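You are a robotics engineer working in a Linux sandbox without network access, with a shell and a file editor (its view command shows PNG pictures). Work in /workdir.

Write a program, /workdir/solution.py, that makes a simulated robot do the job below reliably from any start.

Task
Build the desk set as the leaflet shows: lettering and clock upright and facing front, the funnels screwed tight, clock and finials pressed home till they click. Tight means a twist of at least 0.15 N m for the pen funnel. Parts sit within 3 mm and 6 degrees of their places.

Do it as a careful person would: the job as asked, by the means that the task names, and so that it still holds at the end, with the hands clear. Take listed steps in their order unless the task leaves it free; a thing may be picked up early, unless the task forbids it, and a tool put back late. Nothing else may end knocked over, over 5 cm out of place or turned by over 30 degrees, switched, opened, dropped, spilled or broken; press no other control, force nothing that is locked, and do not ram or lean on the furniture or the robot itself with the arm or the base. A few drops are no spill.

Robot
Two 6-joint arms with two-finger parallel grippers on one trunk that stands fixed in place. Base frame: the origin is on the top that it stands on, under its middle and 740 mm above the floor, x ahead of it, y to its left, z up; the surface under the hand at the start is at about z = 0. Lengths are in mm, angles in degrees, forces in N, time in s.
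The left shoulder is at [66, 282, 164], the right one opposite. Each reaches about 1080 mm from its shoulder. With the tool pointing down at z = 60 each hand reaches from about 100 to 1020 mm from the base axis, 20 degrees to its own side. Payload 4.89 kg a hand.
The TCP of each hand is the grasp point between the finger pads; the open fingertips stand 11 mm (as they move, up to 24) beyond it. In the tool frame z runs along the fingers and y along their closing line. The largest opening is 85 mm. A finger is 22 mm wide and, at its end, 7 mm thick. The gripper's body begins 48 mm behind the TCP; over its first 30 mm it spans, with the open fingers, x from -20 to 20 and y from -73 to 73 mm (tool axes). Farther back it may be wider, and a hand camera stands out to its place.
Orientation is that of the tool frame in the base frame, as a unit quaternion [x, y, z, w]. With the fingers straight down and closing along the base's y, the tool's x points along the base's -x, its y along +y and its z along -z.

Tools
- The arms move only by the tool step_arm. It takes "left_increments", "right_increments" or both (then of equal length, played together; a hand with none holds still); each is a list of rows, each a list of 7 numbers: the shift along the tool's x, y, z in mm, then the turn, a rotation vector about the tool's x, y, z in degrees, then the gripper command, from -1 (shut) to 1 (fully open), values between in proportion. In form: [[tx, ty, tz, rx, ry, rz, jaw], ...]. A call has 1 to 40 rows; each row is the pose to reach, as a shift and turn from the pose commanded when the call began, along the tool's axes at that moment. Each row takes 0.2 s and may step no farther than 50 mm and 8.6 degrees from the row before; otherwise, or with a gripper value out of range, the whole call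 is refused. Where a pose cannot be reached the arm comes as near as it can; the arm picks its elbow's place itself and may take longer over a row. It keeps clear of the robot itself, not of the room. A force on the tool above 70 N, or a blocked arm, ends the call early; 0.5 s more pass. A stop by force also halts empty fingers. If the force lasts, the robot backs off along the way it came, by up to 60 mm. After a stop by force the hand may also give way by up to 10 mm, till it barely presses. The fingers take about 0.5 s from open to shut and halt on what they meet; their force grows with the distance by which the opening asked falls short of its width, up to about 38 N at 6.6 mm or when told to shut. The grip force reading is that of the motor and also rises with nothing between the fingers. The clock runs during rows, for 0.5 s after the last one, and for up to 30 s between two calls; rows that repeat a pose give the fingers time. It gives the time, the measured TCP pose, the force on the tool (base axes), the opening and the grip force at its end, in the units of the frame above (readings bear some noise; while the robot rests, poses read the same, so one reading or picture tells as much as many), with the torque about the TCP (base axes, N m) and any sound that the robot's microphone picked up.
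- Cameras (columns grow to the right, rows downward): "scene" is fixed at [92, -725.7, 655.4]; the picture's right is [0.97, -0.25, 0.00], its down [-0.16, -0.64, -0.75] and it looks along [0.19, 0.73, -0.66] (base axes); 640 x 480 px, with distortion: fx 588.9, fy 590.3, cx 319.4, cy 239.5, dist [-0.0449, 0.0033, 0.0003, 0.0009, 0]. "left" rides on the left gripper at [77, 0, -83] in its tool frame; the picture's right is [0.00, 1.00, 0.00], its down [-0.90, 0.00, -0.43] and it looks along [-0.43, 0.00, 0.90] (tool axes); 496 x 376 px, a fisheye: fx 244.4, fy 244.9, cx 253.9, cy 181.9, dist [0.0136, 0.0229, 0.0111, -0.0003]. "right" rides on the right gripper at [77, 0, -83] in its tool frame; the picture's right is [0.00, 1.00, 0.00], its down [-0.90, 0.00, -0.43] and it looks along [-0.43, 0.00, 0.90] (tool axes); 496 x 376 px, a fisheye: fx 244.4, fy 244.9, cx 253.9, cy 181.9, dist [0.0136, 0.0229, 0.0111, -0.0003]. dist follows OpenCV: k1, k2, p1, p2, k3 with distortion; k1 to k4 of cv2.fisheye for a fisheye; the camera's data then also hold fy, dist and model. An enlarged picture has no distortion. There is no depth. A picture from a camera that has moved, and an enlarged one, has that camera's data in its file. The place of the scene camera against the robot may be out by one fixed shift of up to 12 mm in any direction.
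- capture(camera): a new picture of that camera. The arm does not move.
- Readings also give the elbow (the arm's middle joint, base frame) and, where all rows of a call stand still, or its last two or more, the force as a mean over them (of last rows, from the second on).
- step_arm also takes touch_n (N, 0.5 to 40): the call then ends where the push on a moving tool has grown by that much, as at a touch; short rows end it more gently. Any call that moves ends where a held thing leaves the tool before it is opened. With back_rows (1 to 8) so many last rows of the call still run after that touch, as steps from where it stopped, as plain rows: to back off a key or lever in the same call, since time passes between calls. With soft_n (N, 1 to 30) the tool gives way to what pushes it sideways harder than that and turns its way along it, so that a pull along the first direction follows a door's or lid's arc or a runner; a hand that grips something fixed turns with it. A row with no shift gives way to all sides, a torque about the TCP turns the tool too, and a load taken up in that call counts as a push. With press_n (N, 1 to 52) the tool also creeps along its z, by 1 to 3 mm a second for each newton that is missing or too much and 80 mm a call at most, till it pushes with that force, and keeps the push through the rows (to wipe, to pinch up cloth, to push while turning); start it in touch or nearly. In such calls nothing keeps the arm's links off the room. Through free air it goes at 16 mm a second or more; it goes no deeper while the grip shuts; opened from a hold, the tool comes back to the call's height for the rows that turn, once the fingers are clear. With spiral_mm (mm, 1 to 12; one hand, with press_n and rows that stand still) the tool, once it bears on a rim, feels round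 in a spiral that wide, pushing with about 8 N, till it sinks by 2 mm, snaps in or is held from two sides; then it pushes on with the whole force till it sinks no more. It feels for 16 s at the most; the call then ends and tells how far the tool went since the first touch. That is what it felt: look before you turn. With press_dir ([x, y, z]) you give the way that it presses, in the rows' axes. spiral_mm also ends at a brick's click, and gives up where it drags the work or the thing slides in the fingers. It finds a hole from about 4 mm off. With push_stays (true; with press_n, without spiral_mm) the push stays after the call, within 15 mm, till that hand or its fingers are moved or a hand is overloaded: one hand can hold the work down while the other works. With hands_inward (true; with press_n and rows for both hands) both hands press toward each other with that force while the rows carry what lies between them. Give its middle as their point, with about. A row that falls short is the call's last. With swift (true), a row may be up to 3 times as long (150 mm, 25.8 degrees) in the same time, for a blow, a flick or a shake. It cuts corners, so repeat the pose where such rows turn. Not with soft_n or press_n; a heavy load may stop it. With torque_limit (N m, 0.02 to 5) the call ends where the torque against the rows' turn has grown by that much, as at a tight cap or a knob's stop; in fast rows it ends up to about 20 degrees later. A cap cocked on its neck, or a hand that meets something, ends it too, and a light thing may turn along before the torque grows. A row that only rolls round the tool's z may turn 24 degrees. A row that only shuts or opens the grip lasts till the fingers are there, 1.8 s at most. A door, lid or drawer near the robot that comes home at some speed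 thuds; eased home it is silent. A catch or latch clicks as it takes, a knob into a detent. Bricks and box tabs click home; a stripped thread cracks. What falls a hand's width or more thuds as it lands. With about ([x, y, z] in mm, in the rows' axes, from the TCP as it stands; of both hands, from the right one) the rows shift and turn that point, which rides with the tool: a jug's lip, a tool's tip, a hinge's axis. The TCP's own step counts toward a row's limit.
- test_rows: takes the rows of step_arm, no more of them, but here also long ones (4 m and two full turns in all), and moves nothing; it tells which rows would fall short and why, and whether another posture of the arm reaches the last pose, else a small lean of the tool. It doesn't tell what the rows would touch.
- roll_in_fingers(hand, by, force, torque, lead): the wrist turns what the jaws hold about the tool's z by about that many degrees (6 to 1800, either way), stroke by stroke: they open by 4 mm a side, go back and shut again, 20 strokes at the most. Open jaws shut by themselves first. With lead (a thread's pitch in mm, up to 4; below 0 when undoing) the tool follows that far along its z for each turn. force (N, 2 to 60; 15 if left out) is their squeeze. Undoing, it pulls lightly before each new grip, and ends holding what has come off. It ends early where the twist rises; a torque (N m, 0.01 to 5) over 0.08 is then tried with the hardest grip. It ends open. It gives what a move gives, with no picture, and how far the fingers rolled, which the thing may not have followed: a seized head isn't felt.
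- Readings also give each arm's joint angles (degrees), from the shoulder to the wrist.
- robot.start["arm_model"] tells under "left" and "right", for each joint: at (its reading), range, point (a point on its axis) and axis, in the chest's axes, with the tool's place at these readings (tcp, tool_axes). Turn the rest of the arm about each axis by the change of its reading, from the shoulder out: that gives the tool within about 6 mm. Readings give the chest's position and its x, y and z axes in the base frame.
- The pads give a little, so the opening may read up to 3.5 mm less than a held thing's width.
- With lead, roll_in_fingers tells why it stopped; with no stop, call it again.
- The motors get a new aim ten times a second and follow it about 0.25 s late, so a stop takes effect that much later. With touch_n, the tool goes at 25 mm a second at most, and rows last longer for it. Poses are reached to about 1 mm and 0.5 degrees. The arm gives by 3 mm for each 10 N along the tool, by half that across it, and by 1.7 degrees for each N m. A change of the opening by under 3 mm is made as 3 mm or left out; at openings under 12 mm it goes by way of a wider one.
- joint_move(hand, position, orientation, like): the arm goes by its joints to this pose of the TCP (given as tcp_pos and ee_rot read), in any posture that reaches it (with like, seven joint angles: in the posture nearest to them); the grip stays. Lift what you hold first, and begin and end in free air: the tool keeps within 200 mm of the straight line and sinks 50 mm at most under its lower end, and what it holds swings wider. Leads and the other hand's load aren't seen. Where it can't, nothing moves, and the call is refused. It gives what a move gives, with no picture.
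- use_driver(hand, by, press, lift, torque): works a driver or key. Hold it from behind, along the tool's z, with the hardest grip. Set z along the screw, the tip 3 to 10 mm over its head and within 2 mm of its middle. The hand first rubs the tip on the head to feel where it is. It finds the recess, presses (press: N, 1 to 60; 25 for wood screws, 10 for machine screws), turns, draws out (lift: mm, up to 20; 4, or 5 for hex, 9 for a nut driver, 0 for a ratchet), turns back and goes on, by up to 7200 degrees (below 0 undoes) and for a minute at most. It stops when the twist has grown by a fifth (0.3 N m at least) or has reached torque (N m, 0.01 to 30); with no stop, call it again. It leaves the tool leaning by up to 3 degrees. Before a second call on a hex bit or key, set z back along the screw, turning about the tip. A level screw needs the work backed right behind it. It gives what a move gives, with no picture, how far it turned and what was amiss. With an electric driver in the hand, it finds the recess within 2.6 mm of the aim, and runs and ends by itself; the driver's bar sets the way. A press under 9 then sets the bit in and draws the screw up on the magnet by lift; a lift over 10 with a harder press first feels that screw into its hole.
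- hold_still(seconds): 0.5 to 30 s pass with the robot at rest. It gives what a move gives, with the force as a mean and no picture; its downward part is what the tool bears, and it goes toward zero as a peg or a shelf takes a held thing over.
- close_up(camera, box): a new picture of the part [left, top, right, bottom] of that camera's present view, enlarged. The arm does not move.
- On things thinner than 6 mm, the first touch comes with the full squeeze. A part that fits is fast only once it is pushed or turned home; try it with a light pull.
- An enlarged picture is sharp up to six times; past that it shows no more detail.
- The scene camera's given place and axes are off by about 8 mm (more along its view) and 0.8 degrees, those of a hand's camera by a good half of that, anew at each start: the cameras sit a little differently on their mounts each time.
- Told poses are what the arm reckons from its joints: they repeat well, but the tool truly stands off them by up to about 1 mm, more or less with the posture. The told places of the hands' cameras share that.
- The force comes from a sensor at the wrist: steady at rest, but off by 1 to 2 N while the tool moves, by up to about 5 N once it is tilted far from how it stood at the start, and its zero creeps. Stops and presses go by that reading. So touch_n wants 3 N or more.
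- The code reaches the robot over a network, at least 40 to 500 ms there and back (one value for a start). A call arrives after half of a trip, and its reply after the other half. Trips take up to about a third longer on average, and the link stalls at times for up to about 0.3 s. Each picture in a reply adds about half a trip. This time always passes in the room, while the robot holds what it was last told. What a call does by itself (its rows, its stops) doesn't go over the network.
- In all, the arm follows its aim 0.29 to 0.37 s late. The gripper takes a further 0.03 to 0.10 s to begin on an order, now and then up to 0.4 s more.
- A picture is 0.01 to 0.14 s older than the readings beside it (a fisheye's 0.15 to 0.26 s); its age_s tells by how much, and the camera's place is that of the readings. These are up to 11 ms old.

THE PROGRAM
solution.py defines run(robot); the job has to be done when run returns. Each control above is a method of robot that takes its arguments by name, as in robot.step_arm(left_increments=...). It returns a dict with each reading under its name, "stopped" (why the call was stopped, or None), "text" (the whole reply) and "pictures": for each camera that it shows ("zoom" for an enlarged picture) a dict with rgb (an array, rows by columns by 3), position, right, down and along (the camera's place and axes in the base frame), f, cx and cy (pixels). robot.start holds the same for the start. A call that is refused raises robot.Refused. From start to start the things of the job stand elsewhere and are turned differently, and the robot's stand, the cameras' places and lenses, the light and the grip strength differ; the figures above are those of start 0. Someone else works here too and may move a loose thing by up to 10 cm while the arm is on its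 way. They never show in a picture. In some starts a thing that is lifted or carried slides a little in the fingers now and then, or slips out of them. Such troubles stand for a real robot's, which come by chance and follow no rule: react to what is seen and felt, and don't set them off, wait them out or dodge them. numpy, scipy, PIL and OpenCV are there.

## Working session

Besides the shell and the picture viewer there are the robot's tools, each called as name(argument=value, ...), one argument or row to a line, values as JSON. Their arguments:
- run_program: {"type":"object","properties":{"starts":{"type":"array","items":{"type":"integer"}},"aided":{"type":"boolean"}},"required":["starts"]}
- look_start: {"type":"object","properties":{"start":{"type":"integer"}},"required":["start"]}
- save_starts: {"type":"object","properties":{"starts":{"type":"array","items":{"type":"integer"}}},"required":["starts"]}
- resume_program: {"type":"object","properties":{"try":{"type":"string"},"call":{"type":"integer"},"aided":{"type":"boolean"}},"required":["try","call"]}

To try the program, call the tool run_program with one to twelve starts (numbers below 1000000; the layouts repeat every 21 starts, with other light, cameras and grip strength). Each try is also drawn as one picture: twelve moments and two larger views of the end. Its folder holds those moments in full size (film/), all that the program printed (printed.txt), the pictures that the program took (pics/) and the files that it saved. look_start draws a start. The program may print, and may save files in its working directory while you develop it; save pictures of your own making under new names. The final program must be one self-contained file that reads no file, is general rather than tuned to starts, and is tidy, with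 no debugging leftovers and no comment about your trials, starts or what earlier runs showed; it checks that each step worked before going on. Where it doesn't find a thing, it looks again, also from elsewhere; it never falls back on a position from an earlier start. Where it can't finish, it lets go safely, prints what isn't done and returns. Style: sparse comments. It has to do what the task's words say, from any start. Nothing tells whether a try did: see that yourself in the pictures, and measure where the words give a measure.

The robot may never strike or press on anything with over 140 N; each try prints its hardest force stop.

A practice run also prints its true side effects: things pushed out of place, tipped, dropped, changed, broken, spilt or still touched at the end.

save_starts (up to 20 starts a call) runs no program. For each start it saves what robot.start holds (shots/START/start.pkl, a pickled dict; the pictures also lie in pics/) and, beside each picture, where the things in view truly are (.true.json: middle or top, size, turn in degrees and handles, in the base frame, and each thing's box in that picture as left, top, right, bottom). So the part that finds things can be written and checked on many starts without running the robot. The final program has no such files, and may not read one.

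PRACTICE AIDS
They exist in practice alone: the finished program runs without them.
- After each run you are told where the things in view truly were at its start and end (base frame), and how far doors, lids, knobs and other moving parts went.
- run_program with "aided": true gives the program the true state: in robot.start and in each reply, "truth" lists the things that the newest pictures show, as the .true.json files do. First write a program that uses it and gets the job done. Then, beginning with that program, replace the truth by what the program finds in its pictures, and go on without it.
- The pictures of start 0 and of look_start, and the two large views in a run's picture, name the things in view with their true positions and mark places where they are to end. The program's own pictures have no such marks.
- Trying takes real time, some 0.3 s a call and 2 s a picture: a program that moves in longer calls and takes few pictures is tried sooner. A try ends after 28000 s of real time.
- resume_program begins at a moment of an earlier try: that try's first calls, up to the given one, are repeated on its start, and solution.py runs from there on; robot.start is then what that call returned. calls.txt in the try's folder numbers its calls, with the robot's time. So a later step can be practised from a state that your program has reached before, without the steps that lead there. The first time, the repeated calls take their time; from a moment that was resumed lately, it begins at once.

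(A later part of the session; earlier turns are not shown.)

```bash
cd /workdir && wc -l dev/p*_*.py && cat dev/brief.sh dev/build.sh
```

```text
    51 dev/p0_dbg.py
    93 dev/p1_core.py
   216 dev/p2_arm.py
   102 dev/p3_view.py
   213 dev/p4_kinds.py
   219 dev/p4_sight.py
   232 dev/p4_tfind.py
   173 dev/p5_space.py
   230 dev/p6_plan.py
   638 dev/p7_work.py
     5 dev/p8_dbg.py
  2172 total
#!/bin/bash
grep -E "Trying|Not done|is built|Traceback|Error| cost |roll |not taken|missing \['|could not|heard|dip " /workdir/runs/$1/printed.txt -h | cut -c1-${2:-150} | uniq
#!/bin/bash
# -f: final build without the debugging lines
cd /workdir/dev
if [ "$1" = "-f" ]; then cat p[1-9]_*.py | grep -v '# dbg$' > ../solution.py; else cat p[0-9]_*.py "$@" > ../solution.py; fi
python3 -c "import ast;ast.parse(open('/workdir/solution.py').read())"
```

```bash
cd /workdir && cat dev/p7_work.py | head -520
```

```text
# ---------------------------------------------------------------- looking round

SURVEY = [((440, 260, 340), 0), ((330, 40, 340), 0), ((190, 150, 340), 10)]
WIDER_SURVEY = [((480, 440, 380), 0), ((470, 60, 380), -10), ((300, 300, 360), 15), ((210, 40, 380), 25)]
TILES = [(20, 15, 220, 215), (153, 15, 353, 215), (285, 15, 485, 215)]
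FINE = (3, 2, 1.2, 0.8, 0.6)


def extent(thing, margin, T=None):
    return apply(thing.T if T is None else T, cuboid(thing.kind.low - margin, thing.kind.high + margin))


def tour(cell, stops):
    views = []
    for hand, side in zip(cell.hands, (1, -1)):
        taken = []
        for (x, y, z), tilt in stops:
            try:
                cell.travel(hand, shift(x, side * y, z) @ turn(Y, tilt) @ DOWN, None if hand.held else OPEN)
            except Trouble:
                continue
            taken += [snap(hand, box=box) for box in TILES]
        if hand.white is None and taken:
            hand.white = table_colour(taken)
        views += taken
        for v in taken: keep(v, 'survey')  # dbg
    return views


def vantage(cell, hand, point, tool, aside, rise=60):
    """Takes the hand, turned as near to this tool pose as it can be, to see the point from so far aside of straight on."""
    options = sorted(itertools.product((0, 35, 80, 130), (0, 25, -25, 55, -55, 90, -90, 135, -135, 180), (0, 20, -20)),
                     key=lambda o: o[0] + abs(o[1]) + 6 * abs(o[2]))
    poses = np.array([frame(point) @ turn(Z, yaw) @ frame(R=tool[:3, :3]) @ turn(Y, lean) @ shift(aside - 77, 0, -rise - more)
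                      for more, yaw, lean in options])
    width, load = (hand.held.width, hand.held.beads()) if hand.held else (OPEN, None)
    slack = cell.space(hand).slack(poses, width, load)
    for pose in poses[slack > 6][:3]:
        try:
            return cell.travel(hand, pose, None if hand.held else OPEN)
        except Trouble:
            continue
    raise Trouble(f'the {hand.name} hand finds no place to look from')


def calibrate_lenses(cell):
    middle, area = apply(cell.base.T, (0, 0, TOP)), plate(0, 2, TOP, 64, 50)
    for hand in cell.hands:
        facing = np.degrees(np.arctan2(*(middle - hand.arm.foot * hand.arm.mirror)[1::-1]))
        views, space = [], cell.space(hand)
        shots = [(-130, 0, 0), (-45, 0, 60), (45, 0, -60), (130, 0, 0), (0, 20, 0), (0, -15, 0),
                 (-85, 0, 0), (85, 0, 0), (0, 0, 0), (-40, -20, 0), (40, -20, 0), (180, 0, 0), (180, 20, 0)]
        for k, (yaw, tilt, side) in enumerate(shots):
            R = turn(Z, facing + yaw) @ turn(Y, tilt) @ DOWN
            ray = apply(R, (-0.15, side / 250, 1))
            pose = moved(R, middle + ray * 260 / ray[2] - apply(R, LENS[:3, 3]))
            if len(views) < 6 and space.slack(pose, OPEN) > 0:
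                try:
                    cell.travel(hand, pose, OPEN)
                except Trouble:
                    continue
                views.append(snap(hand, apply(cell.base.T, area)))
        cell.base.T = calibrate(hand, cell.base, views)
        hand.calibrated = True
        log('lens', hand.name, len(views), untwist(inv(LENS) @ hand.lens), cell.base.T[:3, 3], yaw_of(cell.base.T))  # dbg


def move_base(cell, T):
    for thing in cell.things:
        if thing.seat is cell.base:
            thing.T = T @ inv(cell.base.T) @ thing.T
    cell.base.T = T


def survey(cell, steps):
    """Finds the base, the stands and every part that is neither fitted nor held."""
    views = []
    for stops in SURVEY, WIDER_SURVEY:
        views += tour(cell, stops)
        T = find_base(views, cell.base)
        if T is None:
            continue
        cell.base = cell.base or Thing(BASE, T)
        move_base(cell, T)
        if not all(hand.calibrated for hand in cell.hands):
            cell.things = [cell.base]
            calibrate_lenses(cell)
        held = [hand.held.thing for hand in cell.hands if hand.held]
        things = [cell.base, *held, *[place.thing for place in steps if place.thing]]
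        wanted = without([place.kind for place in steps], things)
        for thing in find_stands(views, cell.things):
            if thing.kind.fixture or thing.kind in wanted:
                things.append(thing)
                wanted = without(wanted, [thing])
        leaflet = find_leaflet(views, cell.base) or next((t for t in cell.things if t.kind is LEAFLET), None)
        things += [leaflet] if leaflet else []
        parts = find_parts(wanted, views, things, cell.mirages)
        cell.things, cell.fixed = things + parts, [] if leaflet else UNSEEN[1:]
        orient_board(cell.things)
        log('found', [(t.kind.name, *t.middle.round().astype(int).tolist()) for t in cell.things if not t.fitted], 'missing', [k.name for k in without(wanted, parts)])  # dbg
        if leaflet and not without(wanted, parts):
            return
    if not cell.base:
        raise Lost('the base is nowhere to be seen')


def without(kinds, things):
    """The kinds, less one for each of the things."""
    return list((Counter(kinds) - Counter(thing.kind for thing in things)).elements())


def leeway(thing, settled):
    if thing.sunk > thing.T[2, 3]:
        lean = 3 if thing.kind is PEN else 0.7
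        return 2, 2, 0.4, lean, lean, 2
    return (2, 2, 0.4, 0.2, 0.2, 4) if settled else (3, 3, 2, 6, 6, 10)


def identify(thing, views, things):
    """Turns a part of symmetrical outline so that its marks match the views; returns whether that is certain."""
    kind = thing.kind
    if kind is CLOCK:
        def red(T):
            return max(sampled(v.mask(RED), v, T, [[(0, 13, 17), (-1, 15.5, 17), (1, 15.5, 17)]]).mean() for v in views)

        thing.T = max((thing.T @ turn(Z, a) for a in range(0, 360, 3)), key=red)
        return red(thing.T) > 120
    if len(kind.twins) < 2:
        return True
    poses = [fit(Thing(kind, thing.T, thing.sunk), [v], (1, 1, 0.1, 0.1, 0.1, 1), things, FINE)[0] for v in views]
    scores = [sum(mark_seen(kind, T @ twin, v) for T, v in zip(poses, views)) for twin in kind.twins]
    scores[0] += 1.2 * thing.oriented
    log('  marks', np.round(scores, 2))  # dbg
    thing.T = thing.T @ kind.twins[int(np.argmax(scores))]
    second, best = sorted(scores)[-2:]
    return best - second > 1.0


def examine(cell, hand, thing, tool):
    """Looks closely at a loose part and corrects its pose; returns the views."""
    kind, others = thing.kind, [t for t in cell.things if t is not thing]
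    top = np.r_[thing.middle[:2], extent(thing, 0)[:, 2].max()]
    yaw = yaw_of(thing.T) + 90 if kind is SIGN else np.degrees(np.arctan2(-tool[0, 1], tool[1, 1]))
    views = []

    def look(turned, aside):
        vantage(cell, hand, top, turn(Z, yaw + turned) @ DOWN, aside)
        views.append(snap(hand, extent(thing, 12)))
        keep(views[-1], f'{kind.name}', [thing])  # dbg

    def worth(guess):
        guess.T, share = fit(guess, views, np.array(leeway(guess, False)) * (2, 2, 1, 1, 1, 1), others, (7, 5) + FINE)
        return share * (1 if kind is SIGN else min(1, 0.3 + agreement(guess, views))), guess

    look(0, 0)
    look(0, 77)
    guesses = [worth(Thing(kind, thing.T, thing.sunk))]
    if thing.sunk < 0 and (guesses[0][0] < 0.7 or kind is not CASE and abs(thing.T[2, 2]) < 0.95):
        found = sorted(candidates(kind, views, others), key=lambda c: -c[0])[:3]
        guesses += [worth(guess) for _, guess in found if np.linalg.norm(guess.middle - thing.middle) < 25]
    score, guess = max(guesses, key=lambda g: g[0])
    log('  examined', kind.name, hand.name, [round(g[0], 2) for g in guesses], guess.middle - thing.middle)  # dbg
    if score < 0.4:
        cell.mirages.append(thing)
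        raise Lost(f'the {kind.name} is not where it was')
    thing.T, thing.oriented = guess.T, thing.oriented and guess is guesses[0][1]
    for turned in (180, 90, 270, None):
        thing.oriented = identify(thing, views, others)
        if thing.oriented or turned is None or kind in (PILLAR, CASE) and abs(thing.T[2, 2]) < 0.5:
            break
        look(turned, 100)
    thing.settled = thing.sunk < 0 and settle(thing, others)
    thing.T, share = fit(thing, views, leeway(thing, thing.settled), others, FINE)
    log('  at', thing.middle, 'axis', thing.T[:3, 2], 'yaw %.1f' % yaw_of(thing.T), 'share %.2f' % share, thing.settled)  # dbg
    return views


# ---------------------------------------------------------------- taking and putting

CLICK, PITCH, TIGHT = 'snap', 1.0, 0.25


def feel(hand, goal, touch=6.0, pace=2.0, fast=0.0):
    """Goes straight to the goal, the first mm of it faster, and stops at a touch; returns how much of the way is left."""
    way = goal[:3, 3] - hand.T[:3, 3]
    fast = np.clip(fast, 0, np.linalg.norm(way) - pace)
    middle = moved(goal, unit(way) * fast - way)
    why = hand.play((line(hand.T, middle, 5.0, 2) if fast > 0 else []) + line(middle, goal, pace, 2), touch_n=touch)
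    left = (goal[:3, 3] - hand.T[:3, 3]) @ unit(way)
    log('  feel', why, 'left %.2f' % left, 'off', untwist(inv(goal) @ hand.T), 'F', hand.read('force'), hand.sounds)  # dbg
    return left


def let_go(hand, width, back=RETREAT):
    if hand.held:
        thing = hand.held.thing
        thing.T, thing.holder, hand.held = hand.T @ hand.held.pose, None, None
    hand.jaws(min(width, OPEN))
    hand.move(hand.T @ shift(z=-back), step=15)


def between_fingers(kind, grip):
    """How far the part reaches into the gripper, from the fingertips."""
    points = apply(inv(grip.tool), kind.points)
    return tip(grip.width) - min(points[np.abs(points[:, 0]) < 30, 2], default=0)


def take(cell, move, thing, views):
    hand, grip, kind = move.hand, move.grip, thing.kind
    inside = between_fingers(kind, grip)
    back = max(inside + 15, 40)
    cell.tried.append((hand, grip))
    cell.travel(hand, thing.T @ grip.tool @ shift(z=-back), grip.width + move.spare, [thing.T @ grip.tool])
    views = views + [snap(hand, extent(thing, 6))]
    keep(views[-1], f'{kind.name} pre', [thing])  # dbg
    if fit(thing, views[-1:], leeway(thing, thing.settled), cell.things, FINE)[1] < (0.2 if kind is SIGN else 0.35):
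        raise Lost(f'the {kind.name} has moved')
    before = thing.T  # dbg
    thing.T, share = fit(thing, views, leeway(thing, thing.settled), cell.things, FINE)
    log('  pre-grasp', untwist(inv(before) @ thing.T), 'share %.2f' % share)  # dbg
    goal = thing.T @ grip.tool
    hand.move(goal @ shift(z=-inside - 4), step=15)
    if feel(hand, goal, fast=inside - 2) > 1.5:
        hand.move(goal @ shift(z=-back), step=15)
        raise Trouble(f'a finger met something at the {kind.name}')
    width = hand.jaws(0)
    log('  width', width, hand.read('grasp_force'), 'F', hand.read('force'))  # dbg
    pose = squared(inv(hand.T) @ thing.T, grip)
    closed = max(grip.width - 4.5, EMPTY) < width < grip.width + 2.5
    if not closed or hand.move(moved(hand.T, way_out(thing)), step=5, touch_n=9) or hand.width < EMPTY:
        log('  not taken', hand.reply['stopped'], hand.width)  # dbg
        let_go(hand, grip.width + move.spare, back)
        raise Trouble(f'the {kind.name} did not come with the fingers')
    hand.held, thing.holder = Load(thing, pose, grip.width), hand
    thing.sunk, thing.seat = -50.0, None


def squared(pose, grip):
    """The part's pose in the hand once the pads have centred it and turned it parallel to them."""
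    error = untwist(pose @ grip.tool)
    return twist(error * [1, 0, 1, 0, 1, 0]) @ inv(grip.tool)


def check_load(hand, view):
    """Corrects the pose of the held part, which may have slid."""
    load, kind = hand.held, hand.held.thing.kind
    thing, axes = load.thing, view.tool[:3, :3]
    thing.T = view.tool @ load.pose
    spread = (0.4, 0.2, 3, 0.5, 3, 0.5)
    T, share = fit(thing, [view], spread, (), FINE, axes)
    if share < 0.6:
        T, share = max((T, share), fit(thing, [view], np.array(spread) * 3, (), WIDE + FINE, axes), key=lambda f: f[1])
    log('  load', np.r_[axes.T @ (apply(T, kind.middle) - thing.middle), rotvec(inv(view.tool) @ T @ inv(load.pose))], 'share %.2f' % share, hand.width)  # dbg
    load.unsure = share < 0.3
    if load.unsure:
        raise Trouble(f'the {kind.name} is not held as it should be')
    slid = np.linalg.norm(apply(T, kind.points) - apply(thing.T, kind.points), axis=1).max()
    thing.T, load.pose = T, inv(view.tool) @ T
    if slid > 5:
        raise Trouble(f'the {kind.name} slid in the fingers')


def lay_down(cell, move, thing):
    hand = move.hand
    goal = move.rest @ inv(hand.held.pose)
    cell.travel(hand, moved(goal, STANDOFF * Z), None, [goal])
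    view = snap(hand, np.vstack([extent(thing, 8, hand.T @ hand.held.pose), extent(thing, 0, move.rest)]))
    check_load(hand, view)
    keep(view, f'{thing.kind.name} lay', [thing])  # dbg
    goal = move.rest @ inv(hand.held.pose)
    hand.move(moved(goal, 8 * Z), step=10)
    left = feel(hand, moved(goal, -0.6 * Z), 4.0)
    let_go(hand, move.grip.width + RELEASE)
    thing.T = moved(thing.T, Z * (move.rest[2, 3] - thing.T[2, 3]))


def refit_base(cell, views):
    T, share = fit(cell.base, views, (2, 2, 0.4, 0.05, 0.05, 0.7), cell.things, (5,) + FINE)
    log('  base', untwist(inv(cell.base.T) @ T), 'share %.2f' % share)  # dbg
    move_base(cell, upright(T[:3, 3], yaw_of(T)))
    return share


def refit_seat(cell, place, views):
    """Corrects the pose of the base and of the parts that the next one goes into."""
    shares = [refit_base(cell, views)]
    for host in place.hosts:
        host.thing.T = cell.base.T @ host.pose
        host.thing.T, share = fit(host.thing, views, (0.3, 0.3, 0.2, 1, 1, 1), cell.things, FINE)
        log('  host', untwist(inv(cell.base.T @ host.pose) @ host.thing.T), 'share %.2f' % share)  # dbg
        shares.append(share)
    if max(shares[1:] or shares) < 0.35:
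        raise Lost(f'the seat of the {place.kind.name} is not where it was')


def bring(cell, move, thing, place):
    """Carries the part to just before its place and measures both; returns the tool pose that seats it, and the way in."""
    hand, way = move.hand, cell.base.T[:3, :3] @ place.way

    def seated():
        return place.goal(cell.base) @ move.spin @ inv(hand.held.pose)

    mouth = place.goal(cell.base)[:3, 3] - place.depth * way
    area = mouth + cuboid(*np.outer((-1, 1), (thing.kind.radius * 0.6 + 14,) * 2 + (12,)))
    area = np.vstack([area] + [extent(host.thing, 3) for host in place.hosts])
    bottom = apply(hand.held.pose, thing.kind.points)[:, 2].max()
    vantage(cell, hand, mouth, seated(), 5, bottom + 35)
    views = [snap(hand, area)]
    keep(views[-1], f'{thing.kind.name} seat', cell.things)  # dbg
    refit_seat(cell, place, views)
    cell.travel(hand, moved(seated(), -way * place.standoff), None, [seated()])
    views.append(snap(hand, np.vstack([area, extent(thing, 5, hand.T @ hand.held.pose)])))
    check_load(hand, views[-1])
    refit_seat(cell, place, views)
    keep(views[-1], f'{thing.kind.name} near', cell.things)  # dbg
    return seated(), way, views


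def short_of(hand, goal, way):
    return (goal[:3, 3] - hand.T[:3, 3]) @ way


def approach(hand, place, goal, way):
    """Brings the part to 2 mm before its mouth; returns the push that the sensor reads there in free air."""
    for gap in (6, 2):
        why = hand.move(moved(goal, -way * (place.depth + gap)), step=8)
        log('  above', untwist(inv(moved(goal, -way * (place.depth + gap))) @ hand.T))  # dbg
        if why:
            raise Trouble(f'the hand was stopped before the seat: {why}')
    return -hand.read('force') @ way


def push(hand, way, newtons, rows=8, **options):
    return hand.play([hand.T] * rows, press_n=float(max(newtons, 1)), press_dir=(way @ hand.T[:3, :3]).tolist(), **options)


def slide_in(hand, place, goal, way, catch=0.0):
    """Lets the part slide under a light push that gives way sideways, till it is so near its seat or stuck."""
    tare, before, searched = approach(hand, place, goal, way), np.inf, False
    while (left := short_of(hand, goal, way)) > catch + 1.5:
        if left < before - 1:
            why = push(hand, way, tare + 9, int(7 + left / 3), soft_n=1)
        elif left > max(place.depth - 2.5, catch + 2) and not searched:
            why, searched = push(hand, way, tare + 9, spiral_mm=3), True
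        else:
            break
        before = left
        log('  slid', why, searched, 'short %.2f' % short_of(hand, goal, way), untwist(inv(goal) @ hand.T), 'F', hand.read('force'), hand.sounds)  # dbg
    if left > catch + 3:
        raise Trouble(f'the {place.kind.name} does not go in')
    return tare


def together(cell, shifts):
    """Shifts both hands at once, slowly."""
    n, rows = int(max(map(np.linalg.norm, shifts.values())) / 0.6) + 1, {}
    for hand, v in shifts.items():
        rows.update(hand.rows([moved(hand.T, v * min(k / n, 1)) for k in range(1, n + 3)], hand.asked))
    reply = cell.robot.step_arm(**rows)
    for hand in shifts:
        hand.note(reply)


def press_clock(cell, hand, place, goal, way):
    """The other hand backs the case while this one presses the clock till it clicks."""
    helper = cell.other(hand)

    def reaches(pose):
        try:
            return cell.drive(helper, moved(pose, 3 * way + 30 * Z), 0) and not helper.move(moved(pose, 3 * way), step=6, touch_n=5)
        except Trouble:
            return False

    backings = props(cell, hand, place.hosts[0].thing, [goal])[0]
    prop = next((pose for _, pose in backings[:12] if reaches(pose)), None)
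    if prop is None:
        raise Trouble('the other hand does not get behind the clock case')
    tare = approach(hand, place, goal, way)
    hand.play(line(hand.T, moved(goal, -0.5 * way), 1.0), soft_n=1, touch_n=8)
    helper.move(moved(prop, -3 * way), step=0.8, touch_n=4)
    strokes = 0
    while CLICK not in hand.sounds and strokes < 12 and -hand.read('force') @ way < tare + 36:
        together(cell, {hand: 1.5 * way, helper: -1.2 * way})
        strokes += 1
        log('  squeeze', 'short %.2f' % short_of(hand, goal, way), -hand.read('force') @ way - tare, helper.read('force') @ way, hand.sounds)  # dbg
    together(cell, {hand: -1.4 * strokes * way, helper: 1.3 * strokes * way})
    log('  eased', 'short %.2f' % short_of(hand, goal, way), -hand.read('force') @ way - tare, helper.read('force') @ way)  # dbg
    helper.play([moved(helper.T, 4 * way), moved(helper.T, 5 * way + 15 * Z), moved(helper.T, 5 * way + 45 * Z)])
    if CLICK not in hand.sounds:
        raise Trouble('the clock did not click')


def press_finial(hand, place, goal, way):
    tare = slide_in(hand, place, goal, way, 1.5)
    for newtons in (20, 30, 40):
        if CLICK not in hand.sounds:
            why = push(hand, way, tare + newtons)
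            log('  press', newtons, why, untwist(inv(goal) @ hand.T), hand.read('force'), hand.sounds)  # dbg
    if CLICK not in hand.sounds:
        raise Trouble('the finial did not click')


def screw_funnel(hand, place, goal, way):
    slide_in(hand, place, goal, way, 5)
    grasp = hand.width

    def roll(by, **options):
        why = hand.note(hand.robot.roll_in_fingers(hand=hand.name, by=by, force=30, lead=np.sign(by) * PITCH, **options))
        log('  roll', why, untwist(inv(goal) @ hand.T), hand.width)  # dbg
        return why or ''

    why = next(filter(None, (roll(1800, torque=TIGHT) for _ in range(4))), '')
    if 'twist' not in why or short_of(hand, goal, way) > 3:
        any(roll(-1800) or hand.width < grasp + 2 for _ in range(3))
        hand.jaws(0)
        raise Trouble('the funnel did not come tight on its seat')


def slot_sign(cell, hand, place, views):
    """The slots have no lead-in, so one lower corner goes in after the other, each lined up by eye."""
    side = np.sign(hand.held.pose[0, 0])
    area = np.vstack([extent(host.thing, 2) for host in place.hosts])

    def mouths():
        return place.goal(cell.base) @ shift(z=place.depth)

    def aim(lean, reach, height, aside=0.0, yaw=0.0):
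        first_corner = shift(side * reach, aside, height) @ turn(Z, -side * yaw) @ turn(Y, side * lean)
        return mouths() @ first_corner @ shift(-side * 42.5) @ inv(hand.held.pose)

    for end, lean, reach, height in (side, 9.5, 41, 2), (-side, 5, 42.9, -5.4):
        for aside in (0, 0, 0.5, -0.5, 1, -1, 1.5, -1.5):
            for _ in range(4):
                goal = aim(lean, reach, height, *((aside, 0) if end == side else (0, aside / 1.48)))
                hand.play([moved(goal, 3 * Z), moved(goal, 1.5 * Z), goal])
                view = snap(hand, np.vstack([area, extent(hand.held.thing, 3, hand.T @ hand.held.pose)]))
                check_load(hand, view)
                refit_seat(cell, place, views + [view])
                keep(view, 'sign corner', cell.things)  # dbg
                corner = apply(inv(mouths()) @ hand.T @ hand.held.pose, (end * 42.5, 0, 0))
                log('  corner', end, aside, corner)  # dbg
                if abs(corner[1] - aside) < 0.2:
                    break
            why = hand.move(moved(hand.T, -(corner[2] + 3.5) * Z), step=0.6, touch_n=3)
            log('  dip', why, apply(inv(mouths()) @ hand.T @ hand.held.pose, (end * 42.5, 0, 0)), hand.read('force'), hand.read('wrist_torque'))  # dbg
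            if not why:
                break
        else:
            raise Trouble('the sign does not find its slots')
        if end == side:
            hand.move(aim(lean, reach + 0.5, -5.4))
    hand.move(aim(0, 42.5, -12), step=3)
    why = hand.play(line(hand.T, aim(0, 42.5, -place.depth), 2.0), soft_n=1, touch_n=6)
    log('  down', why, untwist(inv(aim(0, 42.5, -place.depth)) @ hand.T), hand.read('force'))  # dbg


def seen_in_place(cell, place, view):
    """Whether the view shows the part in its place; None if it doesn't tell."""
    thing, goal = place.thing, place.goal(cell.base)
    lean = 4 if thing.kind is PEN else 1.5
    thing.T = goal
    T, share = fit(thing, [view], (0.5, 0.5, 1.5, lean, lean, 2), cell.things, (5,) + FINE if thing.kind is PEN else FINE)
    off = untwist(inv(goal @ frame(thing.pivot)) @ T @ frame(thing.pivot))
    colour = cover(view, thing, goal, backdrop(view, thing, cell.things))
    log('  verify', thing.kind.name, off, 'share %.2f' % share, 'cover', colour and round(colour, 2))  # dbg
    if share < 0.4:
        return False if colour is not None and colour < 0.3 else None
    fine = np.linalg.norm(off[:3]) < 2.8 and np.linalg.norm(off[3:]) < (8 if thing.kind is PEN else 5)
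    thing.T = T if fine else goal
    return bool(fine)


def verify(cell, hand, place, view, checked=False):
    """Makes sure, with further looks if need be, that the part sits in its place; if not, it counts as loose again."""
    thing, answers = place.thing, []
    for turned in (90, 20, 160, None):
        keep(view, f'{thing.kind.name} done', cell.things)  # dbg
        answers.append(seen_in_place(cell, place, view))
        if answers[-1] or checked and turned is None and answers.count(False) < 2:
            return
        if turned:
            vantage(cell, hand, thing.middle, cell.base.T @ turn(Z, turned) @ DOWN, 110, 70)
            view = snap(hand, extent(thing, 30))
            refit_base(cell, [view])
    place.thing, thing.fitted = None, False
    raise Lost(f'the {thing.kind.name} is not in its place')


def inspect(cell, steps):
    """Looks over the whole set."""
    hand = cell.hands[int(cell.base.T[1, 3] < 0)]
    vantage(cell, hand, apply(cell.base.T, (0, 0, 50)), cell.base.T @ turn(Z, 90) @ DOWN, 90, 190)
    view = snap(hand, np.vstack([extent(place.thing, 5) for place in steps]))
    refit_base(cell, [view])
    for place in steps:
        verify(cell, hand, place, view, checked=True)


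def fit_part(cell, move, thing, place):
    hand, kind = move.hand, thing.kind
    goal, way, views = bring(cell, move, thing, place)
    hand.sounds = ''
    try:
        if kind is SIGN:
            slot_sign(cell, hand, place, views)
        elif kind is CLOCK:
            press_clock(cell, hand, place, goal, way)
        else:
            {FINIAL: press_finial, FUNNEL: screw_funnel}.get(kind, slide_in)(hand, place, goal, way)
    except Trouble:
        if hand.move(moved(hand.T, -way * (place.standoff - short_of(hand, goal, way))), step=5, touch_n=9):
            let_go(hand, move.grip.width + RELEASE)
            raise Lost(f'the {kind.name} is stuck')
        raise
    let_go(hand, move.grip.width + RELEASE, max(RETREAT, between_fingers(kind, move.grip) * (kind is PEN) + 8))
    thing.sunk, thing.seat, thing.fitted, place.thing = place.sunk, cell.base, True, thing
    verify(cell, hand, place, snap(hand, extent(thing, 10)))
```

```bash
cd /workdir && sed -n 520,640p dev/p7_work.py; cat dev/p0_dbg.py dev/p8_dbg.py
```

```text
def choose(cell, place):
    """Picks the handiest loose part for the place and looks at it; returns it, the move and the views."""
    loose = [t for t in cell.things if t.kind is place.kind and not t.fitted]
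    if not loose:
        raise Lost(f'no {place.kind.name} is to be seen')
    (_, move), thing = min(((plan(cell, t, place), t) for t in loose), key=lambda p: p[0][0])
    views = []
    for _ in range(2):
        hand = move.hand if move else cell.hands[int(thing.middle[1] < 0)]
        if views and views[0].hand is hand:
            break
        views = examine(cell, hand, thing, thing.T @ move.grip.tool if move else DOWN)
        cost, move = plan(cell, thing, place, prefer=hand)
    while not move and cell.daring < 18:
        cell.daring += 6
        cost, move = plan(cell, thing, place)
    if not move:
        cell.daring = 0
        raise Lost(f'there is no way to take the {thing.kind.name}')
    log(place.kind.name, move.hand.name, 'cost %.0f' % cost, 'tilt %.0f' % angle_between(-move.grip.tool[:3, 2], Z), 'to', 'place' if move.rest is None else move.rest[:3, 3])  # dbg
    return thing, move, views


def put_aside(cell, hand):
    """Lowers whatever the hand holds to a bare spot on the table and lets go."""
    thing = hand.held.thing
    for spot in free_spots(cell, thing):
        R = frame(R=hand.T[:3, :3])
        low = moved(R, spot - Z * min(apply(R @ hand.held.pose, thing.kind.points)[:, 2].min(), -30))
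        try:
            cell.travel(hand, moved(low, 50 * Z))
        except Trouble:
            continue
        hand.move(moved(low, -30 * Z), step=4, touch_n=4)
        let_go(hand, hand.width + 16, 50)
        break


def carry(cell, place):
    """One carry of a part, to its place or to where it can be taken better."""
    hand = next((hand for hand in cell.hands if hand.held), None)
    if hand:
        thing = hand.held.thing
        thing.T = hand.T @ hand.held.pose
        move = None if hand.held.unsure or thing.kind is not place.kind else plan(cell, thing, place)[1]
        if not move:
            put_aside(cell, hand)
            raise Lost(f'the {thing.kind.name} had to be put down')
    else:
        thing, move, views = choose(cell, place)
        take(cell, move, thing, views)
    mark(cell, STEPS, 'held ' + thing.kind.name)  # dbg
    if STOP == thing.kind.name: raise SystemExit  # dbg
    if move.rest is None:
        fit_part(cell, move, thing, place)
    else:
        lay_down(cell, move, thing)
    cell.tried, cell.daring = [], 0


def dropped(cell):
    """Forgets loads that are gone; returns whether there was one."""
    gone = False
    for hand in cell.hands:
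        load, hand.held = hand.held, None
        if load and hand.jaws(0) < EMPTY:
            load.thing.holder, gone = None, True
        else:
            hand.held = load
    return gone


def build(cell, steps):
    """Works through the steps, looking round afresh whenever something is amiss; returns whether all is done."""
    unsure, troubles = True, 0
    if RESUME: unsure = False  # dbg
    for _ in range(CARRIES):
        place = next((place for place in steps if not place.thing), None)
        if SKIP: place = next((place for place in steps if not place.thing and place.kind.name not in SKIP), None) or exit()  # dbg
        try:
            if unsure:
                survey(cell, steps)
            unsure = False
            if not place:
                inspect(cell, steps)
                return True
            mark(cell, steps, place.kind.name)  # dbg
            carry(cell, place)
        except Trouble as trouble:
            print(f'Trying again: {trouble}.')
            troubles += 1
            unsure = dropped(cell) or unsure or isinstance(trouble, Lost)
            if troubles > TROUBLES:
                break
    return False


def run(robot):
    robot = Counted(robot)  # dbg
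    cell, steps = Cell(robot), places()
    STEPS[:] = steps  # dbg
    if RESUME: more = restore(cell, steps)  # dbg
    if RESUME and 'experiment' in globals(): return experiment(cell, steps, more)  # dbg
    for hand in cell.hands:
        if RESUME: break  # dbg
        hand.move(moved(hand.T, Z * max(0, 340 - hand.T[2, 3])))
    done = build(cell, steps)
    for hand in cell.hands:
        try:
            if hand.held:
                put_aside(cell, hand)
            if hand.T[2, 3] < 260:
                any(cell.drive(hand, hand.arm.pose(q)) for q in PARKS)
        except Trouble as trouble:
            print(f'The {hand.name} hand could not withdraw: {trouble}.')
    left = [place.kind.name for place in steps if not place.thing] or ['the last check']
    print('The desk set is built.' if done else f'Not done: {", ".join(left)}.')
import pickle, time, base64, types  # dbg
import numpy as np  # dbg
np.set_printoptions(precision=2, suppress=True, linewidth=200)  # dbg
SAVED, CLOCKS, CALLS, RESUME, TRUTH = {}, [], [0], None, {}  # dbg
STEPS, STOP, SKIP, TROUBLES, CARRIES = [], None, (), 7, 70
def exit(): raise SystemExit  # dbg
def log(*a): print('%4.0f' % CLOCKS[-1] if CLOCKS else '', *a)  # dbg
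def keep(v, name, things=()):  # dbg
    import cv2  # dbg
    SAVED['%03d %s' % (sum('tool' in d for d in SAVED.values()), name)] = dict(png=cv2.imencode('.png', v.rgb)[1], f=v.f, centre=v.centre, tool=v.tool, width=v.width, name=v.hand.name, lens=v.hand.lens, white=v.hand.white,  # dbg
        things=[(t.kind.name, t.pose_in(v).copy(), t.sunk, t.holder is v.hand) for t in things])  # dbg
class Counted:  # dbg
    def __init__(self, robot):  # dbg
        self.robot, self.Refused, self.start = robot, robot.Refused, dict(robot.start)  # dbg
        if RESUME:  # dbg
            self.start.update(RESUME['start']); CALLS[0] = RESUME['call']  # dbg
    def __getattr__(self, name):  # dbg
        def call(**kw):  # dbg
            r = getattr(self.robot, name)(**kw); CALLS[0] += 1  # dbg
            if r.get('truth'): TRUTH['last'] = r['truth']  # dbg
            return r  # dbg
        return call  # dbg
def mark(cell, steps, name, **more):  # dbg
    ts = cell.things  # dbg
    at = lambda t: next((k for k, u in enumerate(ts) if u is t), None)  # dbg
    s = cell.robot.start  # dbg
    SAVED['ckpt %d %s' % (CALLS[0], name)] = dict(call=CALLS[0], more=more, fixed=list(cell.fixed), base=at(cell.base),  # dbg
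        start=dict(arm_model=s['arm_model'], pictures={n: {**s['pictures'][n], 'rgb': s['pictures'][n]['rgb'] * 0} for n in ('left', 'right')}),  # dbg
        things=[(t.kind.name, t.T.copy(), t.sunk, at(t.seat), t.settled) for t in ts], steps=[(at(p.thing), p.done) for p in steps],  # dbg
        hands=[(h.lens, h.white, list(h.mounts), h.asked, h.held and (at(h.held.thing), h.held.pose, h.held.width)) for h in cell.hands])  # dbg
    log('ckpt', CALLS[0], name)  # dbg
def restore(cell, steps):  # dbg
    R = RESUME  # dbg
    kinds = {k.name: k for k in globals().values() if isinstance(k, Kind)}  # dbg
    ts = cell.things = [Thing(kinds[n], T, sunk) for n, T, sunk, _, _ in R['things']]  # dbg
    get = lambda k: None if k is None else ts[k]  # dbg
    for t, (*_, seat, settled) in zip(ts, R['things']): t.seat, t.settled, t.oriented, t.fitted = get(seat), settled, seat == R['base'], seat == R['base']  # dbg
    for p, (k, done) in zip(steps, R['steps']): p.thing, p.done = get(k), done  # dbg
    cell.base, cell.fixed = get(R['base']), R['fixed']  # dbg
    for h in cell.hands: h.calibrated = True  # dbg
    for h, (h.lens, h.white, h.mounts, h.asked, held) in zip(cell.hands, R['hands']):  # dbg
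        if held: h.held = Load(ts[held[0]], *held[1:]); ts[held[0]].holder = h; ts[held[0]].oriented = True  # dbg
    return R['more']  # dbg
def truths(*words):  # dbg
    for t in TRUTH.get('last', ()):  # dbg
        if any(w in t['name'] for w in words): log('    true', t['name'], t['centre'], 'yaw', t['yaw'], 'tilt', t['tilt'])  # dbg
def balk(hand, reply):  # dbg
    other = Hand(hand.robot, 'left' if hand.name == 'right' else 'right'); other.reply = reply  # dbg
    a, b = arm_beads(hand, hand.q, hand.width), arm_beads(other, other.q, other.width)  # dbg
    d = np.linalg.norm(a[:, None, :3] - b[:, :3], axis=2) - a[:, 3:] - b[:, 3]  # dbg
    log('    balk', hand.name, hand.q.round(1).tolist(), other.q.round(1).tolist(), hand.width, other.width, 'gap %.1f' % d.min(), np.unravel_index(d.argmin(), d.shape), 'trunk %.1f' % block_gap(TRUNK, a[6:]))  # dbg
_run = run  # dbg
def run(robot):  # dbg
    try: _run(robot)  # dbg
    except SystemExit: pass  # dbg
    finally: pickle.dump(SAVED, open('x.pkl', 'wb'))  # dbg
```

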